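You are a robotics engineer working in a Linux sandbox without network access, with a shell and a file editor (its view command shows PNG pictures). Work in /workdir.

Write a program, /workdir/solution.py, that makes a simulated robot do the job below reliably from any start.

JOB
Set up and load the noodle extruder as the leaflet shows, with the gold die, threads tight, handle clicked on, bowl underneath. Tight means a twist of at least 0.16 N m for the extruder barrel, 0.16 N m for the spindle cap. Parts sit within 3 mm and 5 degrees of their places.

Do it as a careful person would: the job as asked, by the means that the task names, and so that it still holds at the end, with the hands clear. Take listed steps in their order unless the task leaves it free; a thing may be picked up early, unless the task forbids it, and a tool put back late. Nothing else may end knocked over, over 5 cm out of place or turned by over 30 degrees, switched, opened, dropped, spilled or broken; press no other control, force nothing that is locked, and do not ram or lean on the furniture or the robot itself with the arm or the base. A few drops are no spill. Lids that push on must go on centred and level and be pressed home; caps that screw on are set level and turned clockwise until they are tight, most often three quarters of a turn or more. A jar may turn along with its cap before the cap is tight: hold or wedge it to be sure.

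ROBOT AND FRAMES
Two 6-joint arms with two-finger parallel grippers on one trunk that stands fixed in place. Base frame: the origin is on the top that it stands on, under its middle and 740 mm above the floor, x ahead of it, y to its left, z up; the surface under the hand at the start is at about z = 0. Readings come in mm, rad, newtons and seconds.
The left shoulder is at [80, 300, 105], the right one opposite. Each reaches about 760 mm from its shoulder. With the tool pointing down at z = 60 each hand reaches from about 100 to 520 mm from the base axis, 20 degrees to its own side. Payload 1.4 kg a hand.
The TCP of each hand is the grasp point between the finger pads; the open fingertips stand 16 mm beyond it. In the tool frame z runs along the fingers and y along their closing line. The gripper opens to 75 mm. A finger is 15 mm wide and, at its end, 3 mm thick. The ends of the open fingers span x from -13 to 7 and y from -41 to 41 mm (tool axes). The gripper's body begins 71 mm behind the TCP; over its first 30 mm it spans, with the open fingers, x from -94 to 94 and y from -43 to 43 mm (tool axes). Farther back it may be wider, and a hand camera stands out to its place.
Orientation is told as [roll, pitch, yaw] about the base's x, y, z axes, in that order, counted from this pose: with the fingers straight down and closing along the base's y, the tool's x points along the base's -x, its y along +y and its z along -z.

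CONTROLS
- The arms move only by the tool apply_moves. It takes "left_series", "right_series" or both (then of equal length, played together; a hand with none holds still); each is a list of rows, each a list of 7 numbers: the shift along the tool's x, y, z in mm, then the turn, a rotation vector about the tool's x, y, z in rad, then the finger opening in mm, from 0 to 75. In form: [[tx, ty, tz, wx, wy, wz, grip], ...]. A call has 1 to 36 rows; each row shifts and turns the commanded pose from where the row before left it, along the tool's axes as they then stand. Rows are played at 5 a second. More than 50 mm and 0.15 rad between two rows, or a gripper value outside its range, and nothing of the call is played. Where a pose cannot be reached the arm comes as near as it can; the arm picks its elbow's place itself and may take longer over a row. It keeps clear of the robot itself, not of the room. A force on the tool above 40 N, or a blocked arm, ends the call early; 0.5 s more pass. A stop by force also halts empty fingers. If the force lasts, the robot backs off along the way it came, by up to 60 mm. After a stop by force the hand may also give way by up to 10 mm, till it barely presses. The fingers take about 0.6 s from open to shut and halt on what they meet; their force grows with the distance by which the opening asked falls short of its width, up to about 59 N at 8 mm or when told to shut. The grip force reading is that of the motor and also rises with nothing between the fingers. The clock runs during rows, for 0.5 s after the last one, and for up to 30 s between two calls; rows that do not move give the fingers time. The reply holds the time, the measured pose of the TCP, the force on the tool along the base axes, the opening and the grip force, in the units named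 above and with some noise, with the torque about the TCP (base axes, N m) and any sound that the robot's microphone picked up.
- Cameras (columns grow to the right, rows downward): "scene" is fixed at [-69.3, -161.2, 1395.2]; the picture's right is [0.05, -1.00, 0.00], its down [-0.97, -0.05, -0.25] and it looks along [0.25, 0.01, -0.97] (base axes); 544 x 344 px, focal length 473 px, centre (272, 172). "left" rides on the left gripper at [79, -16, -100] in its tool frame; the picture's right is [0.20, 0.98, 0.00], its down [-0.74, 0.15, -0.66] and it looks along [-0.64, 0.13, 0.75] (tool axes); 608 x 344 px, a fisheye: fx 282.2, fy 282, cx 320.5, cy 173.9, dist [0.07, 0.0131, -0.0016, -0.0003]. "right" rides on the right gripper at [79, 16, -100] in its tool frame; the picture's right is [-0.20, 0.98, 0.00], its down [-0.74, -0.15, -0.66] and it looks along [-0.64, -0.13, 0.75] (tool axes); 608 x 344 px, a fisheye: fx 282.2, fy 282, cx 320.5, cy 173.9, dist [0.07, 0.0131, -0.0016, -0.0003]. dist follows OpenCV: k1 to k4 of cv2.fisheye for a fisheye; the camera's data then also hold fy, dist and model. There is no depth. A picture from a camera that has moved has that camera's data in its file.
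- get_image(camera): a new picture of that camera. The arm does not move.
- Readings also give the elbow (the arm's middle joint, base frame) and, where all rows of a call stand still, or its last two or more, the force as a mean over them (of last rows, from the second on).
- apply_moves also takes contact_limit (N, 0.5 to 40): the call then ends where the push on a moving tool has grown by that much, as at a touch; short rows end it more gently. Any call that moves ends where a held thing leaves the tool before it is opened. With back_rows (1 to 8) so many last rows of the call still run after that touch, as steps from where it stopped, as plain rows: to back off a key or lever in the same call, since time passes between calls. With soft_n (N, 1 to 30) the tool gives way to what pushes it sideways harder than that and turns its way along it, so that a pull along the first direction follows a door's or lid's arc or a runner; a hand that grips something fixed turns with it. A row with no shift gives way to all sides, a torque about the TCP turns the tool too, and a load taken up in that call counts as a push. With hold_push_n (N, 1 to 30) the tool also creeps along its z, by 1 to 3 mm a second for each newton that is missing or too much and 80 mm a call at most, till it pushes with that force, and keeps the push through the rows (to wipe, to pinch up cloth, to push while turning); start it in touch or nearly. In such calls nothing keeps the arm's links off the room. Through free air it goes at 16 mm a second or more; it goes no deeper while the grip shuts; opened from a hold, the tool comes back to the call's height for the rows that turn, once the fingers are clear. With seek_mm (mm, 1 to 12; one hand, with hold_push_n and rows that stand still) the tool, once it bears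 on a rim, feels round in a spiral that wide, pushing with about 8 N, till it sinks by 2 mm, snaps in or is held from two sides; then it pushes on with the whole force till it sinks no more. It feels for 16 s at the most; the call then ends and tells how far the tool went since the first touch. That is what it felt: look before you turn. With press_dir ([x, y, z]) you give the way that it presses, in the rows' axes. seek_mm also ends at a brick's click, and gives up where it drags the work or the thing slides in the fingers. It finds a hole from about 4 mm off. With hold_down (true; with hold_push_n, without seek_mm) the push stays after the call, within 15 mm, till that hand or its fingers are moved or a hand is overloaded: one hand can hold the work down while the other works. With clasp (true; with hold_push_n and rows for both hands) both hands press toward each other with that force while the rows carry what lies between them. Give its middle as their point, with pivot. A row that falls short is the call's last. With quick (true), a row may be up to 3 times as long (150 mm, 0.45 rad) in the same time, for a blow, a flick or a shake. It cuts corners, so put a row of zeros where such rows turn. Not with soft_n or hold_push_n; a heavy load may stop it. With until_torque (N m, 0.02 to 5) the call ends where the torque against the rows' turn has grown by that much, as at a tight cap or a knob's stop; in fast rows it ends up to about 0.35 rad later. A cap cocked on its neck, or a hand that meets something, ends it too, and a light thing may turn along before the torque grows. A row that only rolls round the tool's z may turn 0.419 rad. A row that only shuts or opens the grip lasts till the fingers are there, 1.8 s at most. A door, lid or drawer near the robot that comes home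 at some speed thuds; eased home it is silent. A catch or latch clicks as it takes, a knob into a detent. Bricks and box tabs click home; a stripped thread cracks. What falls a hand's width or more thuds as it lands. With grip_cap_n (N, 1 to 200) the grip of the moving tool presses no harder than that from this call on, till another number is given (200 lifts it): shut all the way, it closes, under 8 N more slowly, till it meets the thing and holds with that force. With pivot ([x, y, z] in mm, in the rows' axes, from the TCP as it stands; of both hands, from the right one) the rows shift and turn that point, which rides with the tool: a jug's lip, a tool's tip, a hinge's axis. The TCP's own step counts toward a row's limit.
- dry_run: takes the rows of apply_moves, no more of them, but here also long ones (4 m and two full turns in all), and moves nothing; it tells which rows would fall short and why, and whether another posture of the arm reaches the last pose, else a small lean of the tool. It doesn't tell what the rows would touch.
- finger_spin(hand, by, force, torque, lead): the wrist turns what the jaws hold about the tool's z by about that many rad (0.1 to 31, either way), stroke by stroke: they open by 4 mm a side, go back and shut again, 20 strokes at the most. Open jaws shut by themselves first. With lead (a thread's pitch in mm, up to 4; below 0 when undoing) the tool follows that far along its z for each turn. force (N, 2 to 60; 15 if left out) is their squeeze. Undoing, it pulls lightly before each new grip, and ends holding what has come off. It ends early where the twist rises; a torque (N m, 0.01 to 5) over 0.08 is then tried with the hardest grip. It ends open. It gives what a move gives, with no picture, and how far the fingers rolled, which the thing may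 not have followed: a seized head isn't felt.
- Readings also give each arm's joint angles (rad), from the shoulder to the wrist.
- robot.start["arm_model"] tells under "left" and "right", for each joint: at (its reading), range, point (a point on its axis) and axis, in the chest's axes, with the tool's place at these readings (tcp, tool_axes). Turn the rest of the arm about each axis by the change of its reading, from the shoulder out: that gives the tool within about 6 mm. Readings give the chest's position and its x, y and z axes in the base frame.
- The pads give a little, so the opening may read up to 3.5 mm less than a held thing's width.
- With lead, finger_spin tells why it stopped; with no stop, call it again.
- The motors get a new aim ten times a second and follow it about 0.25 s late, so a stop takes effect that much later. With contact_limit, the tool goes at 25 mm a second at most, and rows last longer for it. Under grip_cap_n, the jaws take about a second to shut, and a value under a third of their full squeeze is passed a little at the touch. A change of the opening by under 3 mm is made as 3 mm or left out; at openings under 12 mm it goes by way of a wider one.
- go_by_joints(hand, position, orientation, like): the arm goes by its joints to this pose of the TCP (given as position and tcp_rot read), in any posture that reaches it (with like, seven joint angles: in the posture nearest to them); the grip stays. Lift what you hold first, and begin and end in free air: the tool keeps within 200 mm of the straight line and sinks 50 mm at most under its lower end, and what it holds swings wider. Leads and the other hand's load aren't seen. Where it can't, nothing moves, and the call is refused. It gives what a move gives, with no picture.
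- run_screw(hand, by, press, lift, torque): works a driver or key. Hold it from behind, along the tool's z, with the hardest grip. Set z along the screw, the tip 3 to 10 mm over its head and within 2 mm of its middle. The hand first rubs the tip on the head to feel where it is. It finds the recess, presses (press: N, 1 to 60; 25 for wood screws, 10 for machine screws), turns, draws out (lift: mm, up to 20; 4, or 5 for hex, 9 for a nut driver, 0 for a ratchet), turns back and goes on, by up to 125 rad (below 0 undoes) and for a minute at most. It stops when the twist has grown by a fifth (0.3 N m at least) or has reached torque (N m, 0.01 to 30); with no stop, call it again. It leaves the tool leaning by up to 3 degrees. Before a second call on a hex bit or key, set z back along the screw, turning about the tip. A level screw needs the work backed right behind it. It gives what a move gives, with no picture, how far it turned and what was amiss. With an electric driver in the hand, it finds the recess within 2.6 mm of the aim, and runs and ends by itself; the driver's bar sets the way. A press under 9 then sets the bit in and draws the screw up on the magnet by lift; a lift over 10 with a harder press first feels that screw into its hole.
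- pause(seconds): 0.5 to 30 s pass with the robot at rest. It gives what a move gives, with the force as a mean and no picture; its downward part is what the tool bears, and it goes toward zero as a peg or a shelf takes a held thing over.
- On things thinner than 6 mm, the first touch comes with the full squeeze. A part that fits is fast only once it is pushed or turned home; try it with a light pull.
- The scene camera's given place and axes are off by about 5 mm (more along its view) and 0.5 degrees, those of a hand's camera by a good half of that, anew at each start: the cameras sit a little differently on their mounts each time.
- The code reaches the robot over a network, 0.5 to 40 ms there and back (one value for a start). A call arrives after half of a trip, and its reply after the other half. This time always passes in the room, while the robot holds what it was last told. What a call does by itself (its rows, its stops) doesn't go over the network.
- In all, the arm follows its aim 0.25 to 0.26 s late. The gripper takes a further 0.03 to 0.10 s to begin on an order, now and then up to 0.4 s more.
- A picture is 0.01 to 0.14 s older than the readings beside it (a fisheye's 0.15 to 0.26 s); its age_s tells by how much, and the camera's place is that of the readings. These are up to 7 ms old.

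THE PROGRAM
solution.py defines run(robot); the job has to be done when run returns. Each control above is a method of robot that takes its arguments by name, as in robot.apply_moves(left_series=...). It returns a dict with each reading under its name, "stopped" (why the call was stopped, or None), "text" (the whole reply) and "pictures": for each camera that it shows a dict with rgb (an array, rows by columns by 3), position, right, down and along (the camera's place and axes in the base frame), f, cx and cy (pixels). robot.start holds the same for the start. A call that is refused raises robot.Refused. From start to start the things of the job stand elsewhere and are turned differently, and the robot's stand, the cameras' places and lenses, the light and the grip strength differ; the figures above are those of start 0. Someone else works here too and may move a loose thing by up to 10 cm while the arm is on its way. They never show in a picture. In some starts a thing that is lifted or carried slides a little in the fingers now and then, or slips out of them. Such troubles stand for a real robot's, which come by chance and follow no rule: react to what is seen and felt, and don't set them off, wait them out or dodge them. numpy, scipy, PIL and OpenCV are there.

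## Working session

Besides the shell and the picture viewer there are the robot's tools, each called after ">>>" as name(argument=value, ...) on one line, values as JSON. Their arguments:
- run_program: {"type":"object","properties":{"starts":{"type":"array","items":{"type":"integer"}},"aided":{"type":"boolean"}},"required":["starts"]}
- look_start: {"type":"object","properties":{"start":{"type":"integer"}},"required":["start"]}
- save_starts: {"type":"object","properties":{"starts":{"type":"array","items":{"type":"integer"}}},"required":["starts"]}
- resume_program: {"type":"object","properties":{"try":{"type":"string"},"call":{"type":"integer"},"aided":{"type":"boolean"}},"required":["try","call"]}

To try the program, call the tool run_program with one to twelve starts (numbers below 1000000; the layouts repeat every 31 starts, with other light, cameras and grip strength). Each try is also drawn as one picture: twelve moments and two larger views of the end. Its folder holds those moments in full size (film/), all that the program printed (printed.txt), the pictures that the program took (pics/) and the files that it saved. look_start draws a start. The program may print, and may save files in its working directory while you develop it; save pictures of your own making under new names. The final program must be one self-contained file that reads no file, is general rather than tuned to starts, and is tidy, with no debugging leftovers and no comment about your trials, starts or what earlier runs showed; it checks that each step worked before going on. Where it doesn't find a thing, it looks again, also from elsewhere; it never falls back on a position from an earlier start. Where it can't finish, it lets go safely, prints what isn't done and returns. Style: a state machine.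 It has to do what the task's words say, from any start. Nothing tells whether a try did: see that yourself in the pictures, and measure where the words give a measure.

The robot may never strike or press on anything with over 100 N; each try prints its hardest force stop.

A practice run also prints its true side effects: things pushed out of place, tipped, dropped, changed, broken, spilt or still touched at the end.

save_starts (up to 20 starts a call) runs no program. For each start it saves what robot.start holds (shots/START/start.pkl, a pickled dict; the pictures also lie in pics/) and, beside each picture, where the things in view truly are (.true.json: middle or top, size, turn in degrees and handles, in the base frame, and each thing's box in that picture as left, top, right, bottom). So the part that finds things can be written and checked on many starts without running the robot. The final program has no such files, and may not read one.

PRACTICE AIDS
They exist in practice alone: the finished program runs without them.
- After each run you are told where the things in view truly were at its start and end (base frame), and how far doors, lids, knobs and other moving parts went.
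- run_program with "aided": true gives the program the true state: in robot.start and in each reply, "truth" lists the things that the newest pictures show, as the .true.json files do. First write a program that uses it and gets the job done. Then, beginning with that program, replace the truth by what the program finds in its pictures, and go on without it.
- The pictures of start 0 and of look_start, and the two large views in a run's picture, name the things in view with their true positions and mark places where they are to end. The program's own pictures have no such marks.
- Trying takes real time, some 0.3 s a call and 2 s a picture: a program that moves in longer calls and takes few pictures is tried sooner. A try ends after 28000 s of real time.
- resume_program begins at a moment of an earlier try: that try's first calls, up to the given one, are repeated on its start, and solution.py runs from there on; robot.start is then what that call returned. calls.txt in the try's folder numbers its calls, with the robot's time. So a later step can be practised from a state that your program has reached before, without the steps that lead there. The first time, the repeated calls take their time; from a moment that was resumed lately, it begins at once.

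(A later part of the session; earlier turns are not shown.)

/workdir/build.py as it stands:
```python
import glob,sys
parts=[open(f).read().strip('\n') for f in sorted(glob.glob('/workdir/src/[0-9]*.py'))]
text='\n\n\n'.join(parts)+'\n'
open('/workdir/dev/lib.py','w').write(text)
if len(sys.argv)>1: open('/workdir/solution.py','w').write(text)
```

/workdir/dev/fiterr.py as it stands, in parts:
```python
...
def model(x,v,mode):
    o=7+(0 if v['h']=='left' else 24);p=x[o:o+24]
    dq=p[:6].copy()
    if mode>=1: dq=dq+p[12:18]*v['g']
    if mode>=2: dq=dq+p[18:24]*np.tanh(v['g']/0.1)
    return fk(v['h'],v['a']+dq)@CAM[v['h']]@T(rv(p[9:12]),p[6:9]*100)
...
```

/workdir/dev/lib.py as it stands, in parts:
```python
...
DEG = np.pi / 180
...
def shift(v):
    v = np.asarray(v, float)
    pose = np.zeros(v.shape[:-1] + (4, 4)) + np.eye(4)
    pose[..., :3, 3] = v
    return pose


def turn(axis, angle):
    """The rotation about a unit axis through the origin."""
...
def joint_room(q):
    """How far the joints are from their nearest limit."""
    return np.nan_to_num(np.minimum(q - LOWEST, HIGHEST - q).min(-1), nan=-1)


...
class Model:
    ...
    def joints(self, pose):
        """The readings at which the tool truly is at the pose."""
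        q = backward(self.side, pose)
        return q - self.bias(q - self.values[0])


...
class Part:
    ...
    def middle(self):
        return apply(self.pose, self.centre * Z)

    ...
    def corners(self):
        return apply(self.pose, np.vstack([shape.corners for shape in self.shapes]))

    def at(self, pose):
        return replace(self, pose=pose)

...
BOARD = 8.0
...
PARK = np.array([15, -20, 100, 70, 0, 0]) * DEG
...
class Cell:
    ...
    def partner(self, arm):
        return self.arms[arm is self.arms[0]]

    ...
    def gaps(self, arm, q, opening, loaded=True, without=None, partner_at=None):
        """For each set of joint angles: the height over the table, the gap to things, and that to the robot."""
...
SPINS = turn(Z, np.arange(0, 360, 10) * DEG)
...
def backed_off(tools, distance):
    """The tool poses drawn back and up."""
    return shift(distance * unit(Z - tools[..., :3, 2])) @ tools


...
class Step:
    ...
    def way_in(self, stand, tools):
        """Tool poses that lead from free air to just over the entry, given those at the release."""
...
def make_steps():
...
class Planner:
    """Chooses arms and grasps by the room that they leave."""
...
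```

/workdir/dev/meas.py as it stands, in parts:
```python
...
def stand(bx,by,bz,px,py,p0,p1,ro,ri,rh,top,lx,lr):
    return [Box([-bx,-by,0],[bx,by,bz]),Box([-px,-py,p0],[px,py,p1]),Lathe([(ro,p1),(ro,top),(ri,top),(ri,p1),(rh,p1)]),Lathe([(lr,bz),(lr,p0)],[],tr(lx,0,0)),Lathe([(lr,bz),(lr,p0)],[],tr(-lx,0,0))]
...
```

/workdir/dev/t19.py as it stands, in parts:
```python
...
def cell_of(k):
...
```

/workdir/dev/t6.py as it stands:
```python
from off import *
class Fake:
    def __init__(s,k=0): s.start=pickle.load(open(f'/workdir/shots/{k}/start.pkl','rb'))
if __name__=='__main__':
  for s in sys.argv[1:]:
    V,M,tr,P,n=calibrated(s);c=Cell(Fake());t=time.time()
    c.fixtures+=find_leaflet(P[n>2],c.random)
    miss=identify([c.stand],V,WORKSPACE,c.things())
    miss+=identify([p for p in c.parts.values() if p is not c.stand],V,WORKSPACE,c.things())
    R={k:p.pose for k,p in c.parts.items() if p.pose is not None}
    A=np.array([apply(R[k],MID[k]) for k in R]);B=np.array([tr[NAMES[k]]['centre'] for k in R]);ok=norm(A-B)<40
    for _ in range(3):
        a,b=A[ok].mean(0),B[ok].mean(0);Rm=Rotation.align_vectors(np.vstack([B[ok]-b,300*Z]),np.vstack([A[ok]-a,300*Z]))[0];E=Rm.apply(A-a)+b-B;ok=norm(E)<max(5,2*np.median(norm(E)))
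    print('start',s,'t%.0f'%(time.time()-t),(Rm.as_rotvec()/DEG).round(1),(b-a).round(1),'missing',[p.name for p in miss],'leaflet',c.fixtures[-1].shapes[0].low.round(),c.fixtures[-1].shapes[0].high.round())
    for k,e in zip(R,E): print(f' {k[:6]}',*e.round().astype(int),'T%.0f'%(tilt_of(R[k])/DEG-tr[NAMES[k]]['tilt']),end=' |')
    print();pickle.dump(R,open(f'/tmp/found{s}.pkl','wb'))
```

```bash
cd /workdir; cat src/60_arm.py src/70_cell.py src/75_steps.py
```

```text
# ------------------------------------------------------------ driving an arm

OPEN = 75.0


class Arm:
    """Moves one arm to true poses, and keeps its readings and what it holds."""

    def __init__(self, robot, name):
        self.robot, self.name, self.side = robot, name, SIDES[name]
        self.model = Model(self.side)
        self.mirror = np.array([self.side, 1, 1, 1, self.side, self.side])
        self.opening, self.load, self.hold = OPEN, None, None
        self.q, self.way, self.sounds = np.zeros(6), np.zeros(6), ""
        self.read(robot.start)
        self.aim = self.goal = self.lead = None

    def read(self, reply):
        raw = reply[f"{self.name}_joint angles"]
        q = self.mirror * [-raw[0], raw[1], raw[3], raw[4], raw[5] - np.pi / 2, raw[6]]
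        self.way, self.q = np.where(np.abs(q - self.q) > 0.006, np.sign(q - self.q), self.way), q
        self.width = reply[f"{self.name}_grip_width"]
        self.force, self.torque = np.array(reply[f"{self.name}_force"]), np.array(reply[f"{self.name}_torque"])
        self.sounds += reply["text"].partition("heard")[2].partition("\n")[0]

    @property
    def tool(self):
        return self.model.tool(self.q, self.way)

    @property
    def carried(self):
        return self.load.at(self.tool @ self.hold)

    @property
    def hand(self):
        return fixture("hand", hand_solids(self.width, 1.5), self.tool)

    def balls(self, frames, opening, loaded):
        """Centres and radii of balls that cover the links, the hand and its load, in this order."""
        balls = hand_balls(self.side, opening)
        if loaded and self.load is not None:
            held = self.load.at(self.hold)
            balls = np.vstack([balls, [*held.middle, 0.7 * held.radius], np.pad(held.corners[::5], ((0, 0), (0, 1)))])
        links = np.maximum(1 - np.abs(LINK_BALLS[:, :1] - np.arange(7)), 0) @ frames[..., :3, 3]
        return (np.concatenate([links, apply(frames[..., 6, :, :], balls[:, :3])], -2),
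                np.r_[LINK_BALLS[:, 1], balls[:, 3]])

    def take_over(self):
        """Makes the commanded pose known again, by commanding the present one."""
        self.aim = np.clip(self.q + self.give(self.q), LOWEST + 0.02, HIGHEST - 0.02)
        pose = forward(self.side, self.aim)
        self.read(self.robot.go_by_joints(hand=self.name, position=pose[:3, 3].tolist(),
                                          orientation=Rotation.from_matrix((pose @ DOWN)[:3, :3]).as_euler("xyz").tolist()))
        self.goal, self.lead = self.tool, np.zeros(6)

    def give(self, q, push=(0, 0, 0)):
        """How far the soft joints must be led to bear the load and to push with it."""
        frames = link_frames(self.side, q)
        if self.load is None:
            return joint_torques(frames, frames[..., 6, :3, 3], push) / STIFFNESS
        centre = (frames[..., 6, :, :] @ self.hold @ [0, 0, self.load.centre, 1])[..., :3]
        return joint_torques(frames, centre, 9.81 * self.load.mass * Z + push) / STIFFNESS

    def play(self, aims, **options):
        """Plays one row for each set of joint angles; raises Setback where the arm does not follow."""
        if not np.isfinite(aims).all():
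            raise Setback("a pose is out of reach")
        aims = np.clip(aims, LOWEST + 0.01, HIGHEST - 0.01)
        poses = [forward(self.side, self.aim)]
        for pose in forward(self.side, aims):
            poses.extend(line(poses[-1], pose, 44))
        steps = inverse(np.array(poses[:-1])) @ poses[1:]
        rows = np.c_[steps[:, :3, 3], rotvec(steps), np.full(len(steps), self.opening)].round(6)
        for begin in range(0, len(rows), 36):
            reply = self.robot.apply_moves(**{f"{self.name}_series": rows[begin:begin + 36].tolist()}, **options)
            self.read(reply)
            if reply["stopped"] or "out of reach" in reply["text"]:
                self.take_over()
                raise Setback(reply["stopped"] or f"the {self.name} arm fell short")
        self.aim = aims[-1]

    def rest(self, rows=3, **options):
        self.play(np.tile(self.aim, (rows, 1)), **options)

    def travel(self, corners):
        """Goes through the corners along straight lines in joint space, gently at each."""
        path, pace = [], 30 if self.load is None else 22
        for a, b in zip([self.aim - self.give(self.aim)] + list(corners), corners):
            t = np.linspace(0, np.pi, int(1.57 * joint_distance(a, b) / pace) + 3)[1:, None]
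            path.extend(a + (b - a) * (1 - np.cos(t)) / 2)
        path = np.array(path + [path[-1]] * 2)
        self.play(path + self.give(path))
        self.goal, self.lead = self.model.tool(path[-1]), np.zeros(6)

    def follow(self, poses, push=(0, 0, 0), still=1):
        """Plays one row for each true pose."""
        path = self.model.joints(np.array(list(poses) + [poses[-1]] * still))
        self.play(path + self.give(path, np.array(push)) + self.lead)
        self.goal = poses[-1]

    def glide(self, pose, step=10, push=(0, 0, 0)):
        self.follow(line(self.goal, pose, step), push)

    def correct(self, pose, gain=0.7):
        """Leads the joints further by a share of what they lack to the pose."""
        lack = self.model.joints(pose) - self.model.joints(self.tool)
        self.lead = np.clip(self.lead + gain * np.nan_to_num(lack), -0.06, 0.06)

    def settle(self, pose, tolerance=1.2, point=(0, 0, 0), step=10):
        """Glides to the pose and works off the joints' sag and friction at a point of the tool."""
        self.glide(pose, step)
        for _ in range(9):
            off = misfit(self.tool, pose, apply(pose, point))
            if norm(off[:3] * [1, 1, 0.6]) < tolerance and norm(off[3:]) < 1.2 * DEG * tolerance ** 0.5:
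                return
            self.correct(pose)
            self.follow([pose])
        if norm(off[:3]) > 5:
            raise Setback(f"the {self.name} hand is held back")

    def open(self, opening=OPEN):
        self.opening = float(opening)
        self.rest(3)

    def shut(self, force):
        self.opening = 0.0
        self.rest(1, grip_cap_n=force)
        for _ in range(4):
            before = self.width
            self.rest(2)
            if before - self.width < 0.6:
                break

    def look(self):
        self.rest(2)
        picture = self.robot.get_image(camera=self.name)["pictures"][self.name]
        return View(picture, self.model, self.q, self.way, self.width)
# --------------------------------------------------------- room to move in

PARK = np.array([15, -20, 100, 70, 0, 0]) * DEG
UNSURVEYED = fixture("far side", [Box([525, -900, 0], [900, 900, 95]), Box([640, -900, 0], [900, 900, 900])])
POLE = np.array([[0, 0, 0], [-60, 0, 900.0]])


class Cell:
    """The arms and the things on the table; finds free ways and viewpoints among them."""

    def __init__(self, robot):
        self.arms = [Arm(robot, name) for name in SIDES]
        self.parts, self.table = make_parts(), 0.0
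        self.stand = self.parts["stand"]
        self.fixtures = []
        self.random = np.random.default_rng(0)

    def partner(self, arm):
        return self.arms[arm is self.arms[0]]

    def things(self, *without):
        """What is known to stand on the table."""
        without += tuple(arm.load for arm in self.arms)
        return [part for part in [*self.parts.values(), *self.fixtures] if part.pose is not None and part not in without]

    def gaps(self, arm, q, opening, loaded=True, without=None, partner_at=None):
        """For each set of joint angles: the height over the table, the gap to things, and that to the robot."""
        centres, radii = arm.balls(arm.model.frames(q), opening, loaded)
        height = centres[..., 2] - self.table
        near = np.min([thing.distance(centres) for thing in [*self.things(without), UNSURVEYED]], 0)

        # The controller guards the robot by the readings alone, and wants a wide berth.
        frames, partner = link_frames(arm.side, q), self.partner(arm)
        centres, foot = arm.balls(frames, opening, loaded)[0], np.array([60, 300 * arm.side, 0])
        hand, shoulder, elbow = centres[:, len(LINK_BALLS):], frames[:, None, 1, :3, 3], frames[:, None, 2, :3, 3]
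        own = np.minimum(segment_distance(centres, *POLE) - 50, norm(centres) - 88)
        own[:, len(LINK_BALLS):] = np.min([own[:, len(LINK_BALLS):], segment_distance(hand, foot, foot + 60 * Z) - 70,
                                           norm(hand - shoulder) - 65, segment_distance(hand, shoulder, elbow) - 45], 0)
        for angles in [partner.q] if partner_at is None else partner_at:
            others, sizes = partner.balls(link_frames(partner.side, angles), partner.opening, True)
            own = np.minimum(own, (cdist(centres.reshape(-1, 3), others) - sizes - 60).min(1).reshape(own.shape))
        return (np.array([height, near, own]) - radii).min(-1).T

    def route(self, arm, goal, margin):
        """Corners of a way in joint space that keeps the margin, less near its ends; None if none is found."""
        ends = np.array([arm.q, goal])
        at_ends = self.gaps(arm, ends, arm.opening) - 1.5

        def free(q):
            growth = joint_distance(q[:, None], ends)[..., None] * [0.15, 0.15, 0.02]
            needed = np.minimum((at_ends + growth).min(1), [margin + BOARD, margin, 3])
            return (self.gaps(arm, q, arm.opening) > needed).all(1)

        lifted = arm.model.joints(shift(np.arange(30, 200, 40)[:, None, None] * Z) @ arm.model.tool(ends))
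        share, scatter = self.random.uniform(-0.5, 1.5, (400, 1)).clip(0, 1), self.random.uniform(0.2, 1, (400, 1))
        around = arm.q + share * (goal - arm.q) + scatter * self.random.normal(
            [0, -15, -5, 5, 0, 0], [25, 25, 25, 30, 20, 20], (400, 6)) * DEG
        nodes = np.vstack([lifted.reshape(-1, 6), around, PARK * arm.mirror])
        nodes = nodes[joint_room(nodes) > 2 * DEG]
        nodes = np.vstack([ends, nodes[free(nodes)]])
        length = joint_distance(nodes[:, None], nodes)
        cost, checked = length + 60 + length ** 2 / 5000, set()
        for _ in range(250):
            before, path = dijkstra(cost, indices=0, return_predecessors=True)[1], [1]
            while before[path[0]] >= 0:
                path.insert(0, before[path[0]])
            if path[0] != 0:
                return None
            for i, j in zip(path, path[1:]):
                if (i, j) not in checked and not free(np.linspace(nodes[i], nodes[j], int(length[i, j] / 14) + 3)).all():
                    cost[i, j] = cost[j, i] = 0
                    break
                checked.add((i, j))
            else:
                return nodes[path[1:]]
        return None

    def go(self, arm, goal):
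        """Takes the arm to the joint angles, with as wide a berth as there is."""
        if joint_room(goal) < 0:
            raise Setback("a pose is out of reach")
        for margin in (70, 40, 20, 12):
            corners = self.route(arm, goal, margin)
            if corners is not None:
                return arm.travel(corners)
        raise Setback(f"no free way for the {arm.name} arm")

    def park(self, arm):
        if joint_distance(arm.q, PARK * arm.mirror) > 30:
            self.go(arm, PARK * arm.mirror)

    def viewpoint(self, arm, target, distance, elevation, unlike=(), partner_at=None, margin=30):
        """Cost and joint angles of a clear view of the target, as square as may be to those from the eyes in `unlike`."""
        heading, roll, rise, sideways, upward, scale = self.random.uniform(
            [-180, -180, 8, -30, 12, 0.9], [180, 180, 85, 30, 24, 1.8], (12000, 6)).T
        cameras = (shift(target) @ turn(Z, heading * DEG) @ turn(Y, (90 + rise) * DEG) @ turn(Z, roll * DEG)
                   @ shift(-distance * scale[:, None] * Z) @ turn(Y, sideways * DEG) @ turn(X, -upward * DEG))
        q = arm.model.joints(cameras @ inverse(arm.model.mount))
        eyes = cameras[:, :3, 3]
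        cost = 1.5 * scale + ((rise - elevation) / 35) ** 2 + joint_distance(q, arm.q) / 3000
        for eye in unlike:
            cost += 2 * (unit(eyes - target) @ unit(eye - target)) ** 2
        order = np.flatnonzero(joint_room(q) > 3 * DEG)
        order = order[np.argsort(cost[order])]
        partner = self.partner(arm)
        others, sizes = partner.balls(partner.model.frames(partner.q if partner_at is None else partner_at[0]), 40, False)
        tall = [thing for thing in self.things() if thing.distance(target) > 30]
        for batch in np.array_split(order, len(order) // 150 + 1) if len(order) else ():
            for i in batch[(self.gaps(arm, q[batch], arm.opening, partner_at=partner_at) > [60, margin, 8]).all(1)]:
                way = segment_distance(others, eyes[i], target + 45 * unit(eyes[i] - target))
                if (way > sizes + 8).all() and not any(thing.hides(eyes[i], target[None])[0] for thing in tall):
                    return cost[i], q[i]
        return np.inf, np.full(6, np.nan)
# ------------------------------------------------- the steps and their grasps

class State(Enum):
    SURVEY, FIND, PICK, SET_DOWN, CARRY, SEAT, SCREW, PRESS, CHECK, RECOVER, FINISH, END = (auto() for _ in range(12))


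SPINS = turn(Z, np.arange(0, 360, 10) * DEG)


def grips(heights, leans, depth, rolls=(0, 180), swings=(0,), out=0):
    """Tool poses in a part's frame; the pads meet it `depth` beyond the TCP and `out` from its axis."""
    return np.array([shift([-out, 0, height]) @ turn(Y, -lean * DEG) @ DOWN @ turn(Z, roll * DEG)
                     @ turn(Y, swing * DEG) @ shift(-depth * Z)
                     for height, lean, roll, swing in itertools.product(heights, leans, rolls, swings)])


def backed_off(tools, distance):
    """The tool poses drawn back and up."""
    return shift(distance * unit(Z - tools[..., :3, 2])) @ tools


@dataclass
class Step:
    """How one part is held and put on. Heights are those of its foot over the stand's."""
    name: str
    holds: np.ndarray
    width: float          # between the fingers that hold it
    force: float          # of the grip
    entry: float          # height at which it meets the assembly,
    release: float        # at which it is let go,
    seat: float           # and at which it is home
    lays: tuple = (0,)    # tilts at which it may be set down
    opening: float = OPEN
    parting: float = OPEN  # the opening that lets go of it
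    twins: np.ndarray = field(default_factory=SPINS.copy)  # turns that leave its shape as it is
    fastening: State = State.CHECK
    turning: np.ndarray = None  # grips for screwing it
    sideways: bool = False

    def way_in(self, stand, tools):
        """Tool poses that lead from free air to just over the entry, given those at the release."""
        over = self.entry - self.release + 7
        if not self.sideways:
            return [shift(height * Z) @ tools for height in (over + 28, over)]
        side = np.sign((tools[..., :3, 3:] - stand[:3, 3:])[..., 0] @ stand[:3, 1])[..., None] * stand[:3, 1]
        return [shift(out * side + (over + up) * Z) @ tools for out, up in ((105, 35), (105, 3), (50, 3), (0, 0))]


def make_steps():
    both_ends = np.vstack([SPINS, about(31 * Z, DOWN) @ SPINS])
    return [
        Step("gold die", grips([16], [12, 22, 35, 65], 10), 43.6, 25, 93, 86, 81.3, opening=70, parting=54),
        Step("barrel", grips([44, 58], [35, 50, 65, 80, 90], 3), 49.2, 30, 93, 87, 81.3, (0, 95),
             fastening=State.SCREW, turning=grips([58], [22, 30, 42], 4, [0])),
        Step("dough", grips([51], [20, 32, 45, 60, 75], 6), 37.5, 4, 159.3, 122, 84, (0, 90), parting=55, twins=both_ends),
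        Step("piston", grips([19], [12, 25, 35, 45, 65], 10), 14.8, 20, 159.3, 149, 146, opening=50, parting=24),
        Step("cap", grips([15], [45, 60, 72, 85], 3), 56.8, 30, 159.3, 153, 147, (0, 90),
             fastening=State.SCREW, turning=grips([15], [42, 52], 3, [0])),
        Step("handle", grips([13], [25, 35, 45, 55], 8), 23, 55, 239, 229.5, 227.5, opening=55, parting=50,
             twins=SPINS[::18], fastening=State.PRESS),
        Step("bowl", grips([30], [32], 8, (90, -90), (-40, -20, 0, 20, 40), 45), 3.6, 40, 15, 15, 15,
             opening=32, parting=16, sideways=True)]


class Planner:
    """Chooses arms and grasps by the room that they leave."""

    def __init__(self, cell):
        self.cell, self.spots = cell, np.zeros((0, 3))

    def effort(self, arm, tools, opening, without=None, floor=BOARD):
        """The cost of taking the tool through the poses along axis 0; infinite where it cannot go."""
        q = np.moveaxis(arm.model.joints(np.array(tools)), 0, -2)
        room = joint_room(q).min(-1) / DEG - 2.5
        cost, able = np.full(room.shape, np.inf), room > 0
        if able.any():
            parked = [PARK * self.cell.partner(arm).mirror]
            gaps = self.cell.gaps(arm, q[able].reshape(-1, 6), opening, False, without, parked)
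            gaps = gaps.reshape(able.sum(), -1, 3).min(1) + [3 - floor, 0.5, 0]
            slack = np.c_[room[able] / 6, gaps / [3, 3, 5]]
            cost[able] = np.where((slack > 0).all(1), (1 / slack.clip(1e-6)).sum(1), np.inf)
        return cost

    def on_table(self, step, arm, pose, holds, twins):
        """Costs and tool poses, by hold and twin, of taking the part from the pose or leaving it there."""
        part, tools = self.cell.parts[step.name], pose @ twins @ holds[:, None]
        lowest = part.at(pose).corners[:, 2].min() - self.cell.table
        floor = np.clip(BOARD, lowest, lowest + BOARD) if lowest < 2 * BOARD else BOARD
        return self.effort(arm, [backed_off(tools, d) for d in (0, 25, 65)], step.opening, part, floor), tools

    def on_stand(self, step, arm, holds):
        """Costs and tool poses, by hold and spin, of putting the part on the assembly."""
        stand = self.cell.stand.pose
        tools = stand @ shift(step.release * Z) @ SPINS @ holds[:, None]
        poses = step.way_in(stand, tools) + [tools, backed_off(tools, 45)]
        cost = self.effort(arm, poses, step.parting, self.cell.parts[step.name])
        return cost + 1.5 * (len(step.twins) == 2) * np.abs(SPINS[:, 0, 0]), tools

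    def lay_poses(self, step):
        """Ways for the part to rest on free and bare places of the table."""
        part = self.cell.parts[step.name]
        room = np.min([thing.distance(self.spots + 20 * Z) for thing in self.cell.things(part)], 0)
        free, chosen = self.spots[room > 70], []
        for spot in free[np.argsort(-np.minimum(room[room > 70], 110) + 0.3 * norm(free - [290, 0, 0]))]:
            if len(chosen) < 7 and all(norm(spot - other) > 80 for other in chosen):
                chosen.append(spot)
        return [shift(spot + self.cell.table * Z) @ pose for spot in chosen for pose in resting_poses(part, step.lays, 8)]

    def by_arm(self, step, pose=None):
        """The least cost for each arm and hold at a pose on the table, or else on the assembly."""
        return np.array([(self.on_stand(step, arm, step.holds) if pose is None else
                          self.on_table(step, arm, pose, step.holds, step.twins))[0].min(1) for arm in self.cell.arms])

    def pick(self, step):
        """The arm, the tool pose to take the part at, and whether it has to be set down on the way."""
        pose = self.cell.parts[step.name].pose
        here, home = self.by_arm(step, pose), self.by_arm(step)
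        total, relayed = here + home, False
        if total.min() > 12:
            stops = [self.by_arm(step, lay) for lay in self.lay_poses(step)]
            detour = np.min([here + stop + (stop + home).min() for stop in stops] + [here + np.inf], 0)
            if detour.min() + 4 < total.min():
                total, relayed = detour, True
        if np.isinf(total.min()):
            raise Setback(f"no grasp takes the {step.name} to its place")
        index, hold = np.unravel_index(total.argmin(), total.shape)
        cost, tools = self.on_table(step, self.cell.arms[index], pose, step.holds[[hold]], step.twins)
        twin = cost[0].argmin()
        self.cell.parts[step.name].pose = pose @ step.twins[twin]
        return self.cell.arms[index], tools[0, twin], relayed

    def set_down(self, step, arm):
        """The tool pose at which to leave the held part, so that it can best be taken on from there."""
        home, options = self.by_arm(step), []
        for lay in self.lay_poses(step):
            cost, tools = self.on_table(step, arm, lay, inverse(arm.hold)[None], step.twins)
            if np.isfinite(cost.min()):
                options.append((cost.min() + min((self.by_arm(step, lay) + home).min(), 500), tools[0, cost.argmin()]))
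        if not options:
            raise Setback(f"no room to set the {step.name} down")
        return min(options, key=first)[1]

    def stroke(self, step):
        """The arm, the grip and the falling angles of the longest stroke that screws the part on."""
        angles, options = np.arange(360, -360, -5) * DEG, []
        for arm, grip in itertools.product(self.cell.arms, step.turning):
            tools = self.cell.stand.pose @ shift(step.release * Z) @ turn(Z, angles) @ grip
            cost = self.effort(arm, [tools, shift(-6 * Z) @ tools, backed_off(tools, 40)], OPEN)
            for run, in ndimage.find_objects(ndimage.label(cost < 9)[0]):
                options.append((min(len(angles[run]), 30) - cost[run].mean(), arm, grip, angles[run][:30]))
        if not options or len(max(options, key=first)[3]) < 7:
            raise Setback(f"no room to turn the {step.name}")
        return max(options, key=first)[1:]
```

```bash
cd /workdir; cat dev/t19.py dev/survey2.py dev/survey.py dev/ed.py dev/off.py dev/t13.py
```

```text
from off import *
from t6 import Fake
rng=np.random.default_rng(int(sys.argv[1]))
def cell_of(k):
    tr={t['name']:t for f in glob.glob(f'/workdir/shots/{k}/pics/*.true.json') for t in (lambda j:j if isinstance(j,list) else j['things'])(json.load(open(f)))}
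    c=Cell(Fake(k))
    for name,p in c.parts.items():
        if NAMES[name] not in tr: continue
        t=tr[NAMES[name]];hd=t['yaw']*DEG if not p.round else rng.uniform(0,6.3)
        R=turn(Z,hd)@turn(Y,t['tilt']*DEG);p.pose=shift(t['centre'])@R@shift(-np.array(MID[name],float))
    t=tr['noodle extruder leaflet'];L=shift(np.array(t['centre'])*[1,1,0])@turn(Z,t['yaw']*DEG)@shift(-96*Y)@turn(X,60*DEG)
    c.fixtures=[fixture('leaflet',[Box([-225,-50,-60],[225,320,2])],L)];return c,tr
if __name__=='__main__':
  for k in sys.argv[2:]:
    c,tr=cell_of(k);P=Planner(c);g=ground_grid(np.array([[130,-330],[450,600]]),20).reshape(-1,3)
    ok=np.ones(len(g),bool)
    for b in('extruder parts board','dough board'):
        if b in tr: t=tr[b];ok&=Box([-165,-65,-9],[165,65,9]).distance(apply(inverse(shift(t['centre'])@turn(Z,t['yaw']*DEG)),g))>50
    P.spots=g[ok];out=[];t0=time.time()
    for st in make_steps():
        p=c.parts[st.name]
        if p.pose is not None:
            here,home=P.by_arm(st,p.pose),P.by_arm(st);tot=here+home;i=np.unravel_index(tot.argmin(),tot.shape)
            try: arm,tool,rel=P.pick(st);s=f'{st.name[:4]} {arm.name[0]}{i[1]} {tot.min():.1f}'+(' RELAY' if rel else '')
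            except Setback as e: s=f'{st.name[:4]} FAIL({here.min():.1f},{home.min():.1f})'
        else: s=st.name[:4]+' ?'
        c.stand.shapes.append(p.at(shift(st.seat*Z)@turn(Z,np.pi/2)));p.pose=None
        if st.turning is not None:
            try: a,gr,an=P.stroke(st);s+=f' s{a.name[0]}{len(an)*5}'
            except Setback: s+=' NOSTROKE'
        out.append(s)
    print(k,c.stand.pose[:2,3].round(),'%.0fs'%(time.time()-t0),' | '.join(out),flush=True)
import sys;sys.path.insert(0,'/workdir/dev')
from lib import *
import pickle
from survey import SURVEY,PARK
class Spy:
    def __init__(s,r): s.r=r;s.start=r.start;s.last=None
    def get_image(s,**k): s.pic=s.r.get_image(**k);return s.pic
    def apply_moves(s,**k): s.last=s.r.apply_moves(**k);return s.last
    def go_by_joints(s,**k): return s.r.go_by_joints(**k)
def run(robot):
    sys.stdout=open('out.txt','w');out=[];robot=Spy(robot)
    for h in SIDES:
        a=Arm(robot,h);out.append(dict(h=h,q=a.q,way=np.zeros(6),pic=robot.start['pictures'][h],w=75.,truth=robot.start.get('truth'),read=(robot.start[h+'_position'],robot.start[h+'_tcp_rot'])))
        a.take_over()
        for g in SURVEY*a.mirror:
            a.travel([g]);q0=a.q;v=a.look();r=robot.last;print(h,((q0-g)/DEG).round(2),((a.q-q0)/DEG).round(2))
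            out.append(dict(h=h,q=a.q,way=a.way,pic=robot.pic['pictures'][h],w=a.width,truth=robot.pic.get('truth'),read=(r[h+'_position'],r[h+'_tcp_rot'])))
        a.travel([PARK*a.mirror])
    pickle.dump(out,open('survey.pkl','wb'))
import sys;sys.path.insert(0,'/workdir/dev')
from lib import *
import pickle
SURVEY=np.array([[-8,-8,118,81,44,-89],[-4,-34,128,75,48,-101],[-69,-16,133,75,60,-82],[-63,-35,122,73,24,-50],[-45,-18,108,82,-18,-57],[-83,-31,117,81,16,63],[48,-17,111,81,-8,2],[12,-26,116,78,-2,27],[-51,-8,131,-26,15,64],[-9,-21,137,18,-57,99],[8,-30,133,56,-58,85],[61,-33,137,65,-52,90],[-35,18,58,79,-19,89],[-58,-3,95,72,21,70],[44,-6,98,79,-39,-43],[81,-29,121,78,-19,-69],[34,-34,115,69,-14,-25]])*DEG
PARK=np.array([15,-20,100,70,0,0])*DEG
def canon(s,q): return np.array([-s*q[0],q[1],q[3],q[4],s*(q[5]-np.pi/2),s*q[6]])
def run(robot):
    sys.stdout=open('out.txt','w');out=[];last=robot.start
    for h,s in SIDES.items():
        q=canon(s,robot.start[h+'_joint angles']);cmd=forward(s,q)
        cmd[:3,3]=robot.start[h+'_position']
        out.append(dict(h=h,q=q,prev=q,pic=robot.start['pictures'][h],w=75.,truth=robot.start.get('truth')))
        for i,g in enumerate(np.vstack([SURVEY,PARK])*[s,1,1,1,s,s]):
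            for n in range(1,99):
                P=forward(s,q+(g-q)*np.linspace(0,1,n+1)[:,None]);P[0]=cmd;D=inverse(P[:-1])@P[1:]
                if norm(D[:,:3,3]).max()<46 and norm(rotvec(D)).max()<.14: break
            rows=np.c_[D[:,:3,3],rotvec(D),np.full(n,75.)].tolist()+[[0.]*6+[75.]]
            r=robot.apply_moves(**{h+'_series':rows});cmd=P[-1]
            if r['stopped'] or 'reach' in r['text']: print(h,i,r['text'])
            if i<len(SURVEY):
                p=robot.get_image(camera=h);out.append(dict(h=h,q=canon(s,r[h+'_joint angles']),prev=q,pic=p['pictures'][h],w=r[h+'_grip_width'],truth=p.get('truth'),read=(r[h+'_position'],r[h+'_tcp_rot']),keys=list(p)))
            q=g
    pickle.dump(out,open('survey.pkl','wb'))
if __name__=='__main__':
    for q in np.vstack([SURVEY,PARK]): B=hand_balls(1,75);P=apply(forward(1,q),B[:,:3]);print(forward(1,q)[:3,3].round(),forward(1,q)[:3,2].round(2),P.min(0).round(),P.max(0).round())
def sub(f,a,b):
    f='/workdir/src/'+f;t=open(f).read();assert t.count(a)==1,(f,a,t.count(a));open(f,'w').write(t.replace(a,b))
import sys,os;os.environ['OMP_NUM_THREADS']=os.environ['OPENBLAS_NUM_THREADS']='1';sys.path.insert(0,'/workdir/dev')
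from lib import *
import lib,pickle,glob,time,json
from mont import mont
cv2.setNumThreads(1);np.set_printoptions(precision=2,suppress=True,linewidth=200)
def load(start):
    S=pickle.load(open(sorted(glob.glob(f'/workdir/runs/*start{start}/survey.pkl'))[-1],'rb'));models={h:Model(s) for h,s in SIDES.items()}
    V=[View(v['pic'],models[v['h']],v['q'],v['way'] if 'way' in v else np.sign(v['q']-v['prev'])*(abs(v['q']-v['prev'])>.02),v['w']) for v in S]
    tr={t['name']:t for v in S for t in v['truth'] or []}
    return V,list(models.values()),tr
NAMES={'stand':'noodle extruder stand','gold die':'round hole die','slotted die':'slotted die','barrel':'extruder barrel','dough':'buckwheat dough roll','piston':'extruder piston','cap':'spindle cap','handle':'spindle handle','bowl':'blue noodle bowl'}
MID={'stand':[0,-5,46.5],'gold die':[0,0,11],'slotted die':[0,0,11],'barrel':[0,0,39],'dough':[0,0,31],'piston':[0,0,12],'cap':[0,0,46],'handle':[0,0,11],'bowl':[0,0,18.5]}
def calibrated(s):
    f=f'/tmp/cal2_{s}.pkl'
    if not os.path.exists(f):
        V,M,tr=load(s);P,n=calibrate(V,M)
        for m in M: learn_table_tint(m,V)
        for v in V: v.__dict__.pop('tint',0)
        pickle.dump((V,M,tr,P,n),open(f,'wb'))
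    return pickle.load(open(f,'rb'))
def overlay(v,parts,size=300,spacing=3,blockers=(),pad=10):
    U=np.vstack([visible_edges(v,p,[o for o in parts if o is not p]+list(blockers),spacing)[1] for p in parts])
    if not len(U): U=np.array([[0,0],[600,340.]])
    lo=np.clip(U.min(0)-pad,0,[590,330]).astype(int);hi=np.clip(U.max(0)+pad,lo+8,[608,344]).astype(int);z=size/max(hi-lo)
    im=cv2.resize(v.rgb[lo[1]:hi[1],lo[0]:hi[0],::-1],None,fx=z,fy=z,interpolation=cv2.INTER_CUBIC)
    for u in (U-lo+.5)*z-.5: cv2.circle(im,(int(u[0]*8),int(u[1]*8)),8,(255,0,255),-1,cv2.LINE_AA,3)
    return im[::-1,::-1]
from off import *
def frame(s):
    """truth -> my frame"""
    V,M,tr,P,n=calibrated(s);F=pickle.load(open(f'/tmp/found{s}.pkl','rb'))
    A=np.array([apply(F[k],MID[k]) for k in F]);B=np.array([tr[NAMES[k]]['centre'] for k in F]);ok=norm(A-B)<40
    for _ in range(3):
        a,b=A[ok].mean(0),B[ok].mean(0);Rm=Rotation.align_vectors(np.vstack([A[ok]-a,300*Z]),np.vstack([B[ok]-b,300*Z]))[0];E=Rm.apply(B-b)+a-A;ok=norm(E)<max(5,2*np.median(norm(E)))
    T=np.eye(4);T[:3,:3]=Rm.as_matrix();T[:3,3]=a-Rm.apply(b);return T
if __name__=='__main__':
    ims=[]
    for s in sys.argv[1:]:
        V,M,tr,P,n=calibrated(s);T=frame(s);c=apply(T,tr['spindle cap']['centre']);print(s,tr['spindle cap'],c)
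        for v in best_views(V,c,5):
            u=v.project(c);r=60*282/norm(c-v.eye);im=cv2.getRectSubPix(v.rgb,(int(2*r),int(2*r)),tuple(u));ims.append(cv2.resize(im,(240,240),interpolation=cv2.INTER_CUBIC)[::-1,::-1,::-1])
    cv2.imwrite('view/a.png',np.vstack([np.hstack(ims[i:i+5]) for i in range(0,len(ims),5)]))
```

```bash
cd /workdir; python3 build.py; cat > dev/t20.py <<'E'
import sys
from t19 import *
def slacks(P,arm,tools,opening,without=None,floor=BOARD):
    q=np.moveaxis(arm.model.joints(np.array(tools)),0,-2);room=joint_room(q)/DEG-2.5
    g=P.cell.gaps(arm,np.nan_to_num(q).reshape(-1,6),opening,False,without,[PARK*P.cell.partner(arm).mirror]).reshape(q.shape[:-1]+(3,))+[3-floor,.5,0]
    return np.concatenate([room[...,None],g],-1),q
name=sys.argv[2]
for k in sys.argv[3:]:
    c,tr=cell_of(k);P=Planner(c)
    for st in make_steps():
        p=c.parts[st.name]
        if st.name==name.replace('_',' ').rstrip('+'):
            for arm in c.arms:
                if name.endswith('+'):
                    S=c.stand.pose;tools=S@shift(st.release*Z)@SPINS@st.holds[:,None];poses=st.way_in(S,tools)+[tools,backed_off(tools,45)];s,q=slacks(P,arm,poses,st.parting,p)
                else:
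                    tools=p.pose@st.twins@st.holds[:,None];s,q=slacks(P,arm,[backed_off(tools,d) for d in (0,25,65)],st.opening,p,np.clip(BOARD,p.corners[:,2].min(),p.corners[:,2].min()+BOARD))
                w=s.min((-1,-2));i=np.unravel_index(w.argmax(),w.shape)
                print(k,arm.name,'stand',c.stand.pose[:2,3].round(),'part',p.middle.round(),p.pose[:3,2].round(2),p.corners[:,2].min().round(1),'best',i,w[i].round(1),s[i].min(0).round(1),s[i].argmin(0),(q[i][s[i][:,0].argmin()]/DEG).round())
        c.stand.shapes.append(p.at(shift(st.seat*Z)@turn(Z,np.pi/2)));p.pose=None
E
cd dev; python3 t19.py 0 $(seq 0 30) 2>&1 | cut -c1-220
```

```text
0 [305. -34.] 2s gold l2 2.5 | barr l18 1.6 sr140 | doug l4 1.2 | pist r4 1.2 | cap l6 1.2 sr135 | hand r2 2.9 | bowl r5 1.7
1 [281. 152.] 2s gold l0 2.2 | barr l6 1.6 sl140 | doug l4 1.2 | pist l6 1.4 | cap l4 3.4 sl125 | hand l4 1.7 | bowl FAIL(0.4,inf)
2 [298.  13.] 2s gold l4 2.0 | barr l5 1.4 sl140 | doug l6 1.2 | pist r6 1.3 | cap l6 1.7 sl135 | hand r2 5.1 | bowl r5 3.0
3 [295.   5.] 2s gold l3 2.8 | barr l14 1.2 sr140 | doug r4 1.2 | pist r6 1.2 | cap l6 1.5 sl135 | hand r2 3.5 | bowl r5 6.1
4 [261. -61.] 4s gold l4 1.9 | barr l13 1.2 sr140 | doug r4 1.2 | pist r4 1.3 | cap FAIL(inf,0.4) sl130 | hand r2 3.0 | bowl FAIL(0.5,inf)
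5 [267. 203.] 1s gold l2 2.0 | barr l4 1.6 sl125 | doug r8 2.1 | pist l6 1.2 | cap l2 1.2 sl115 | hand l4 1.4 | bowl r0 1.9
6 [283.  47.] 6s gold l2 2.0 | barr FAIL(inf,0.2) sl140 | doug r4 1.2 | pist l6 1.5 | cap l4 3.9 sr130 | hand l4 1.8 | bowl r0 2.2
7 [324.  10.] 4s gold l2 1.9 | barr l16 2.2 sl140 | doug r4 1.2 | pist r4 1.2 | cap FAIL(inf,0.4) sr135 | hand r2 5.2 | bowl r6 1.7
8 [295. 105.] 2s gold l4 2.6 | barr l8 3.4 sl145 | doug l4 1.2 | pist r6 1.1 | cap l6 2.7 sl130 | hand l4 1.7 | bowl l2 3.7
9 [263.   1.] 2s gold l2 2.4 | barr l16 4.7 sr145 | doug r4 1.2 | pist l6 1.4 | cap l6 1.5 sr135 | hand r2 4.9 | bowl FAIL(0.5,inf)
10 [302. 210.] 1s gold l6 2.1 | barr l4 1.8 sl140 | doug r8 2.3 | pist l6 1.2 | cap l3 1.3 sl120 | hand l4 1.7 | bowl r5 2.4
11 [212.  72.] 2s gold l2 2.6 | barr l14 1.0 sl140 | doug r8 2.2 | pist l6 1.2 | cap r5 2.0 sr135 | hand l4 2.8 | bowl r0 2.6
12 [257.  29.] 4s gold l2 1.9 | barr l8 2.1 sl145 | doug r4 1.2 | pist r6 1.6 | cap FAIL(inf,0.4) sl135 | hand r2 6.8 | bowl FAIL(0.5,inf)
13 [299. -92.] 5s gold r4 2.6 | barr FAIL(inf,0.3) sr140 | doug r4 1.2 | pist r6 1.3 | cap r6 1.6 sl130 | hand r4 1.6 | bowl r8 2.0
14 [279.  44.] 2s gold l0 2.5 | barr l4 1.2 sl140 | doug r4 1.2 | pist l4 1.1 | cap l6 2.2 sr135 | hand l4 2.3 | bowl r0 inf RELAY
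15 [267.   3.] 6s gold l2 1.9 | barr FAIL(inf,0.3) sr140 | doug r4 1.2 | pist r4 1.3 | cap l6 1.6 sr130 | hand r2 4.6 | bowl r0 inf RELAY
16 [305. 184.] 2s gold l2 2.2 | barr l3 1.0 sl140 | doug r6 2.2 | pist l6 1.3 | cap l4 1.2 sl125 | hand l4 1.6 | bowl FAIL(0.4,inf)
17 [295. 205.] 2s gold l2 1.9 | barr r8 2.2 sl140 | doug l4 1.2 | pist l6 1.5 | cap l4 1.4 sl120 | hand l4 1.4 | bowl FAIL(0.4,inf)
18 [274.  20.] 3s gold l2 2.1 | barr l14 1.0 sl140 | doug r4 1.2 | pist l4 1.6 | cap r1 2.6 sl135 | hand FAIL(1.1,0.8) | bowl FAIL(0.7,inf)
19 [319. 212.] 4s gold l0 2.4 | barr l16 1.5 sl140 | doug l4 1.2 | pist l6 1.8 | cap FAIL(inf,0.5) sl125 | hand l4 1.3 | bowl FAIL(0.3,inf)
20 [281. 171.] 2s gold l0 2.5 | barr l16 2.0 sl135 | doug l4 1.3 | pist l6 1.3 | cap l4 3.7 sl120 | hand l4 1.6 | bowl FAIL(0.4,inf)
21 [269. 103.] 2s gold l2 2.5 | barr l18 2.6 sl140 | doug r4 1.1 | pist l6 1.4 | cap l3 1.4 sr130 | hand l4 2.1 | bowl r0 inf RELAY
22 [ 298. -115.] 2s gold r4 2.8 | barr l16 2.7 sr140 | doug r4 1.2 | pist r6 1.5 | cap l5 1.2 sr130 | hand r4 1.8 | bowl r8 3.7
23 [282. 208.] 2s gold l2 2.1 | barr l5 2.6 sl130 | doug l7 3.1 | pist l4 1.8 | cap l4 2.0 sl120 | hand l4 2.2 | bowl r6 2.6
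24 [320. 195.] 2s gold l2 2.1 | barr l6 1.6 sl145 | doug l4 1.2 | pist l4 2.4 | cap l2 1.1 sl125 | hand l4 1.6 | bowl r5 1.8
25 [280.  71.] 2s gold l2 2.0 | barr l8 2.2 sl140 | doug r4 1.4 | pist r6 1.3 | cap l6 2.3 sr130 | hand l4 2.0 | bowl FAIL(0.6,inf)
26 [330. 222.] 1s gold l2 1.9 | barr l16 2.2 sl140 | doug l4 1.2 | pist l6 1.2 | cap l3 1.1 sl130 | hand l4 1.4 | bowl r5 2.6
27 [266. 109.] 5s gold l2 2.1 | barr FAIL(inf,0.3) sl140 | doug r4 1.2 | pist l6 1.1 | cap l5 1.4 sr130 | hand l4 2.3 | bowl l5 3.3
28 [329. 105.] 2s gold l2 1.9 | barr l3 1.1 sl140 | doug r8 2.1 | pist r6 1.1 | cap l5 1.9 sl130 | hand l4 1.4 | bowl l3 2.0
29 [270. 209.] 2s gold l2 2.0 | barr l16 2.5 sl130 | doug l4 1.4 | pist l6 1.3 | cap l3 2.3 sl110 | hand l4 2.2 | bowl FAIL(0.4,inf)
30 [230. -49.] 2s gold l2 2.5 | barr l14 1.1 sl140 | doug l4 1.4 | pist r4 1.2 | cap r2 1.3 sl135 | hand r2 3.3 | bowl FAIL(0.4,inf)
```

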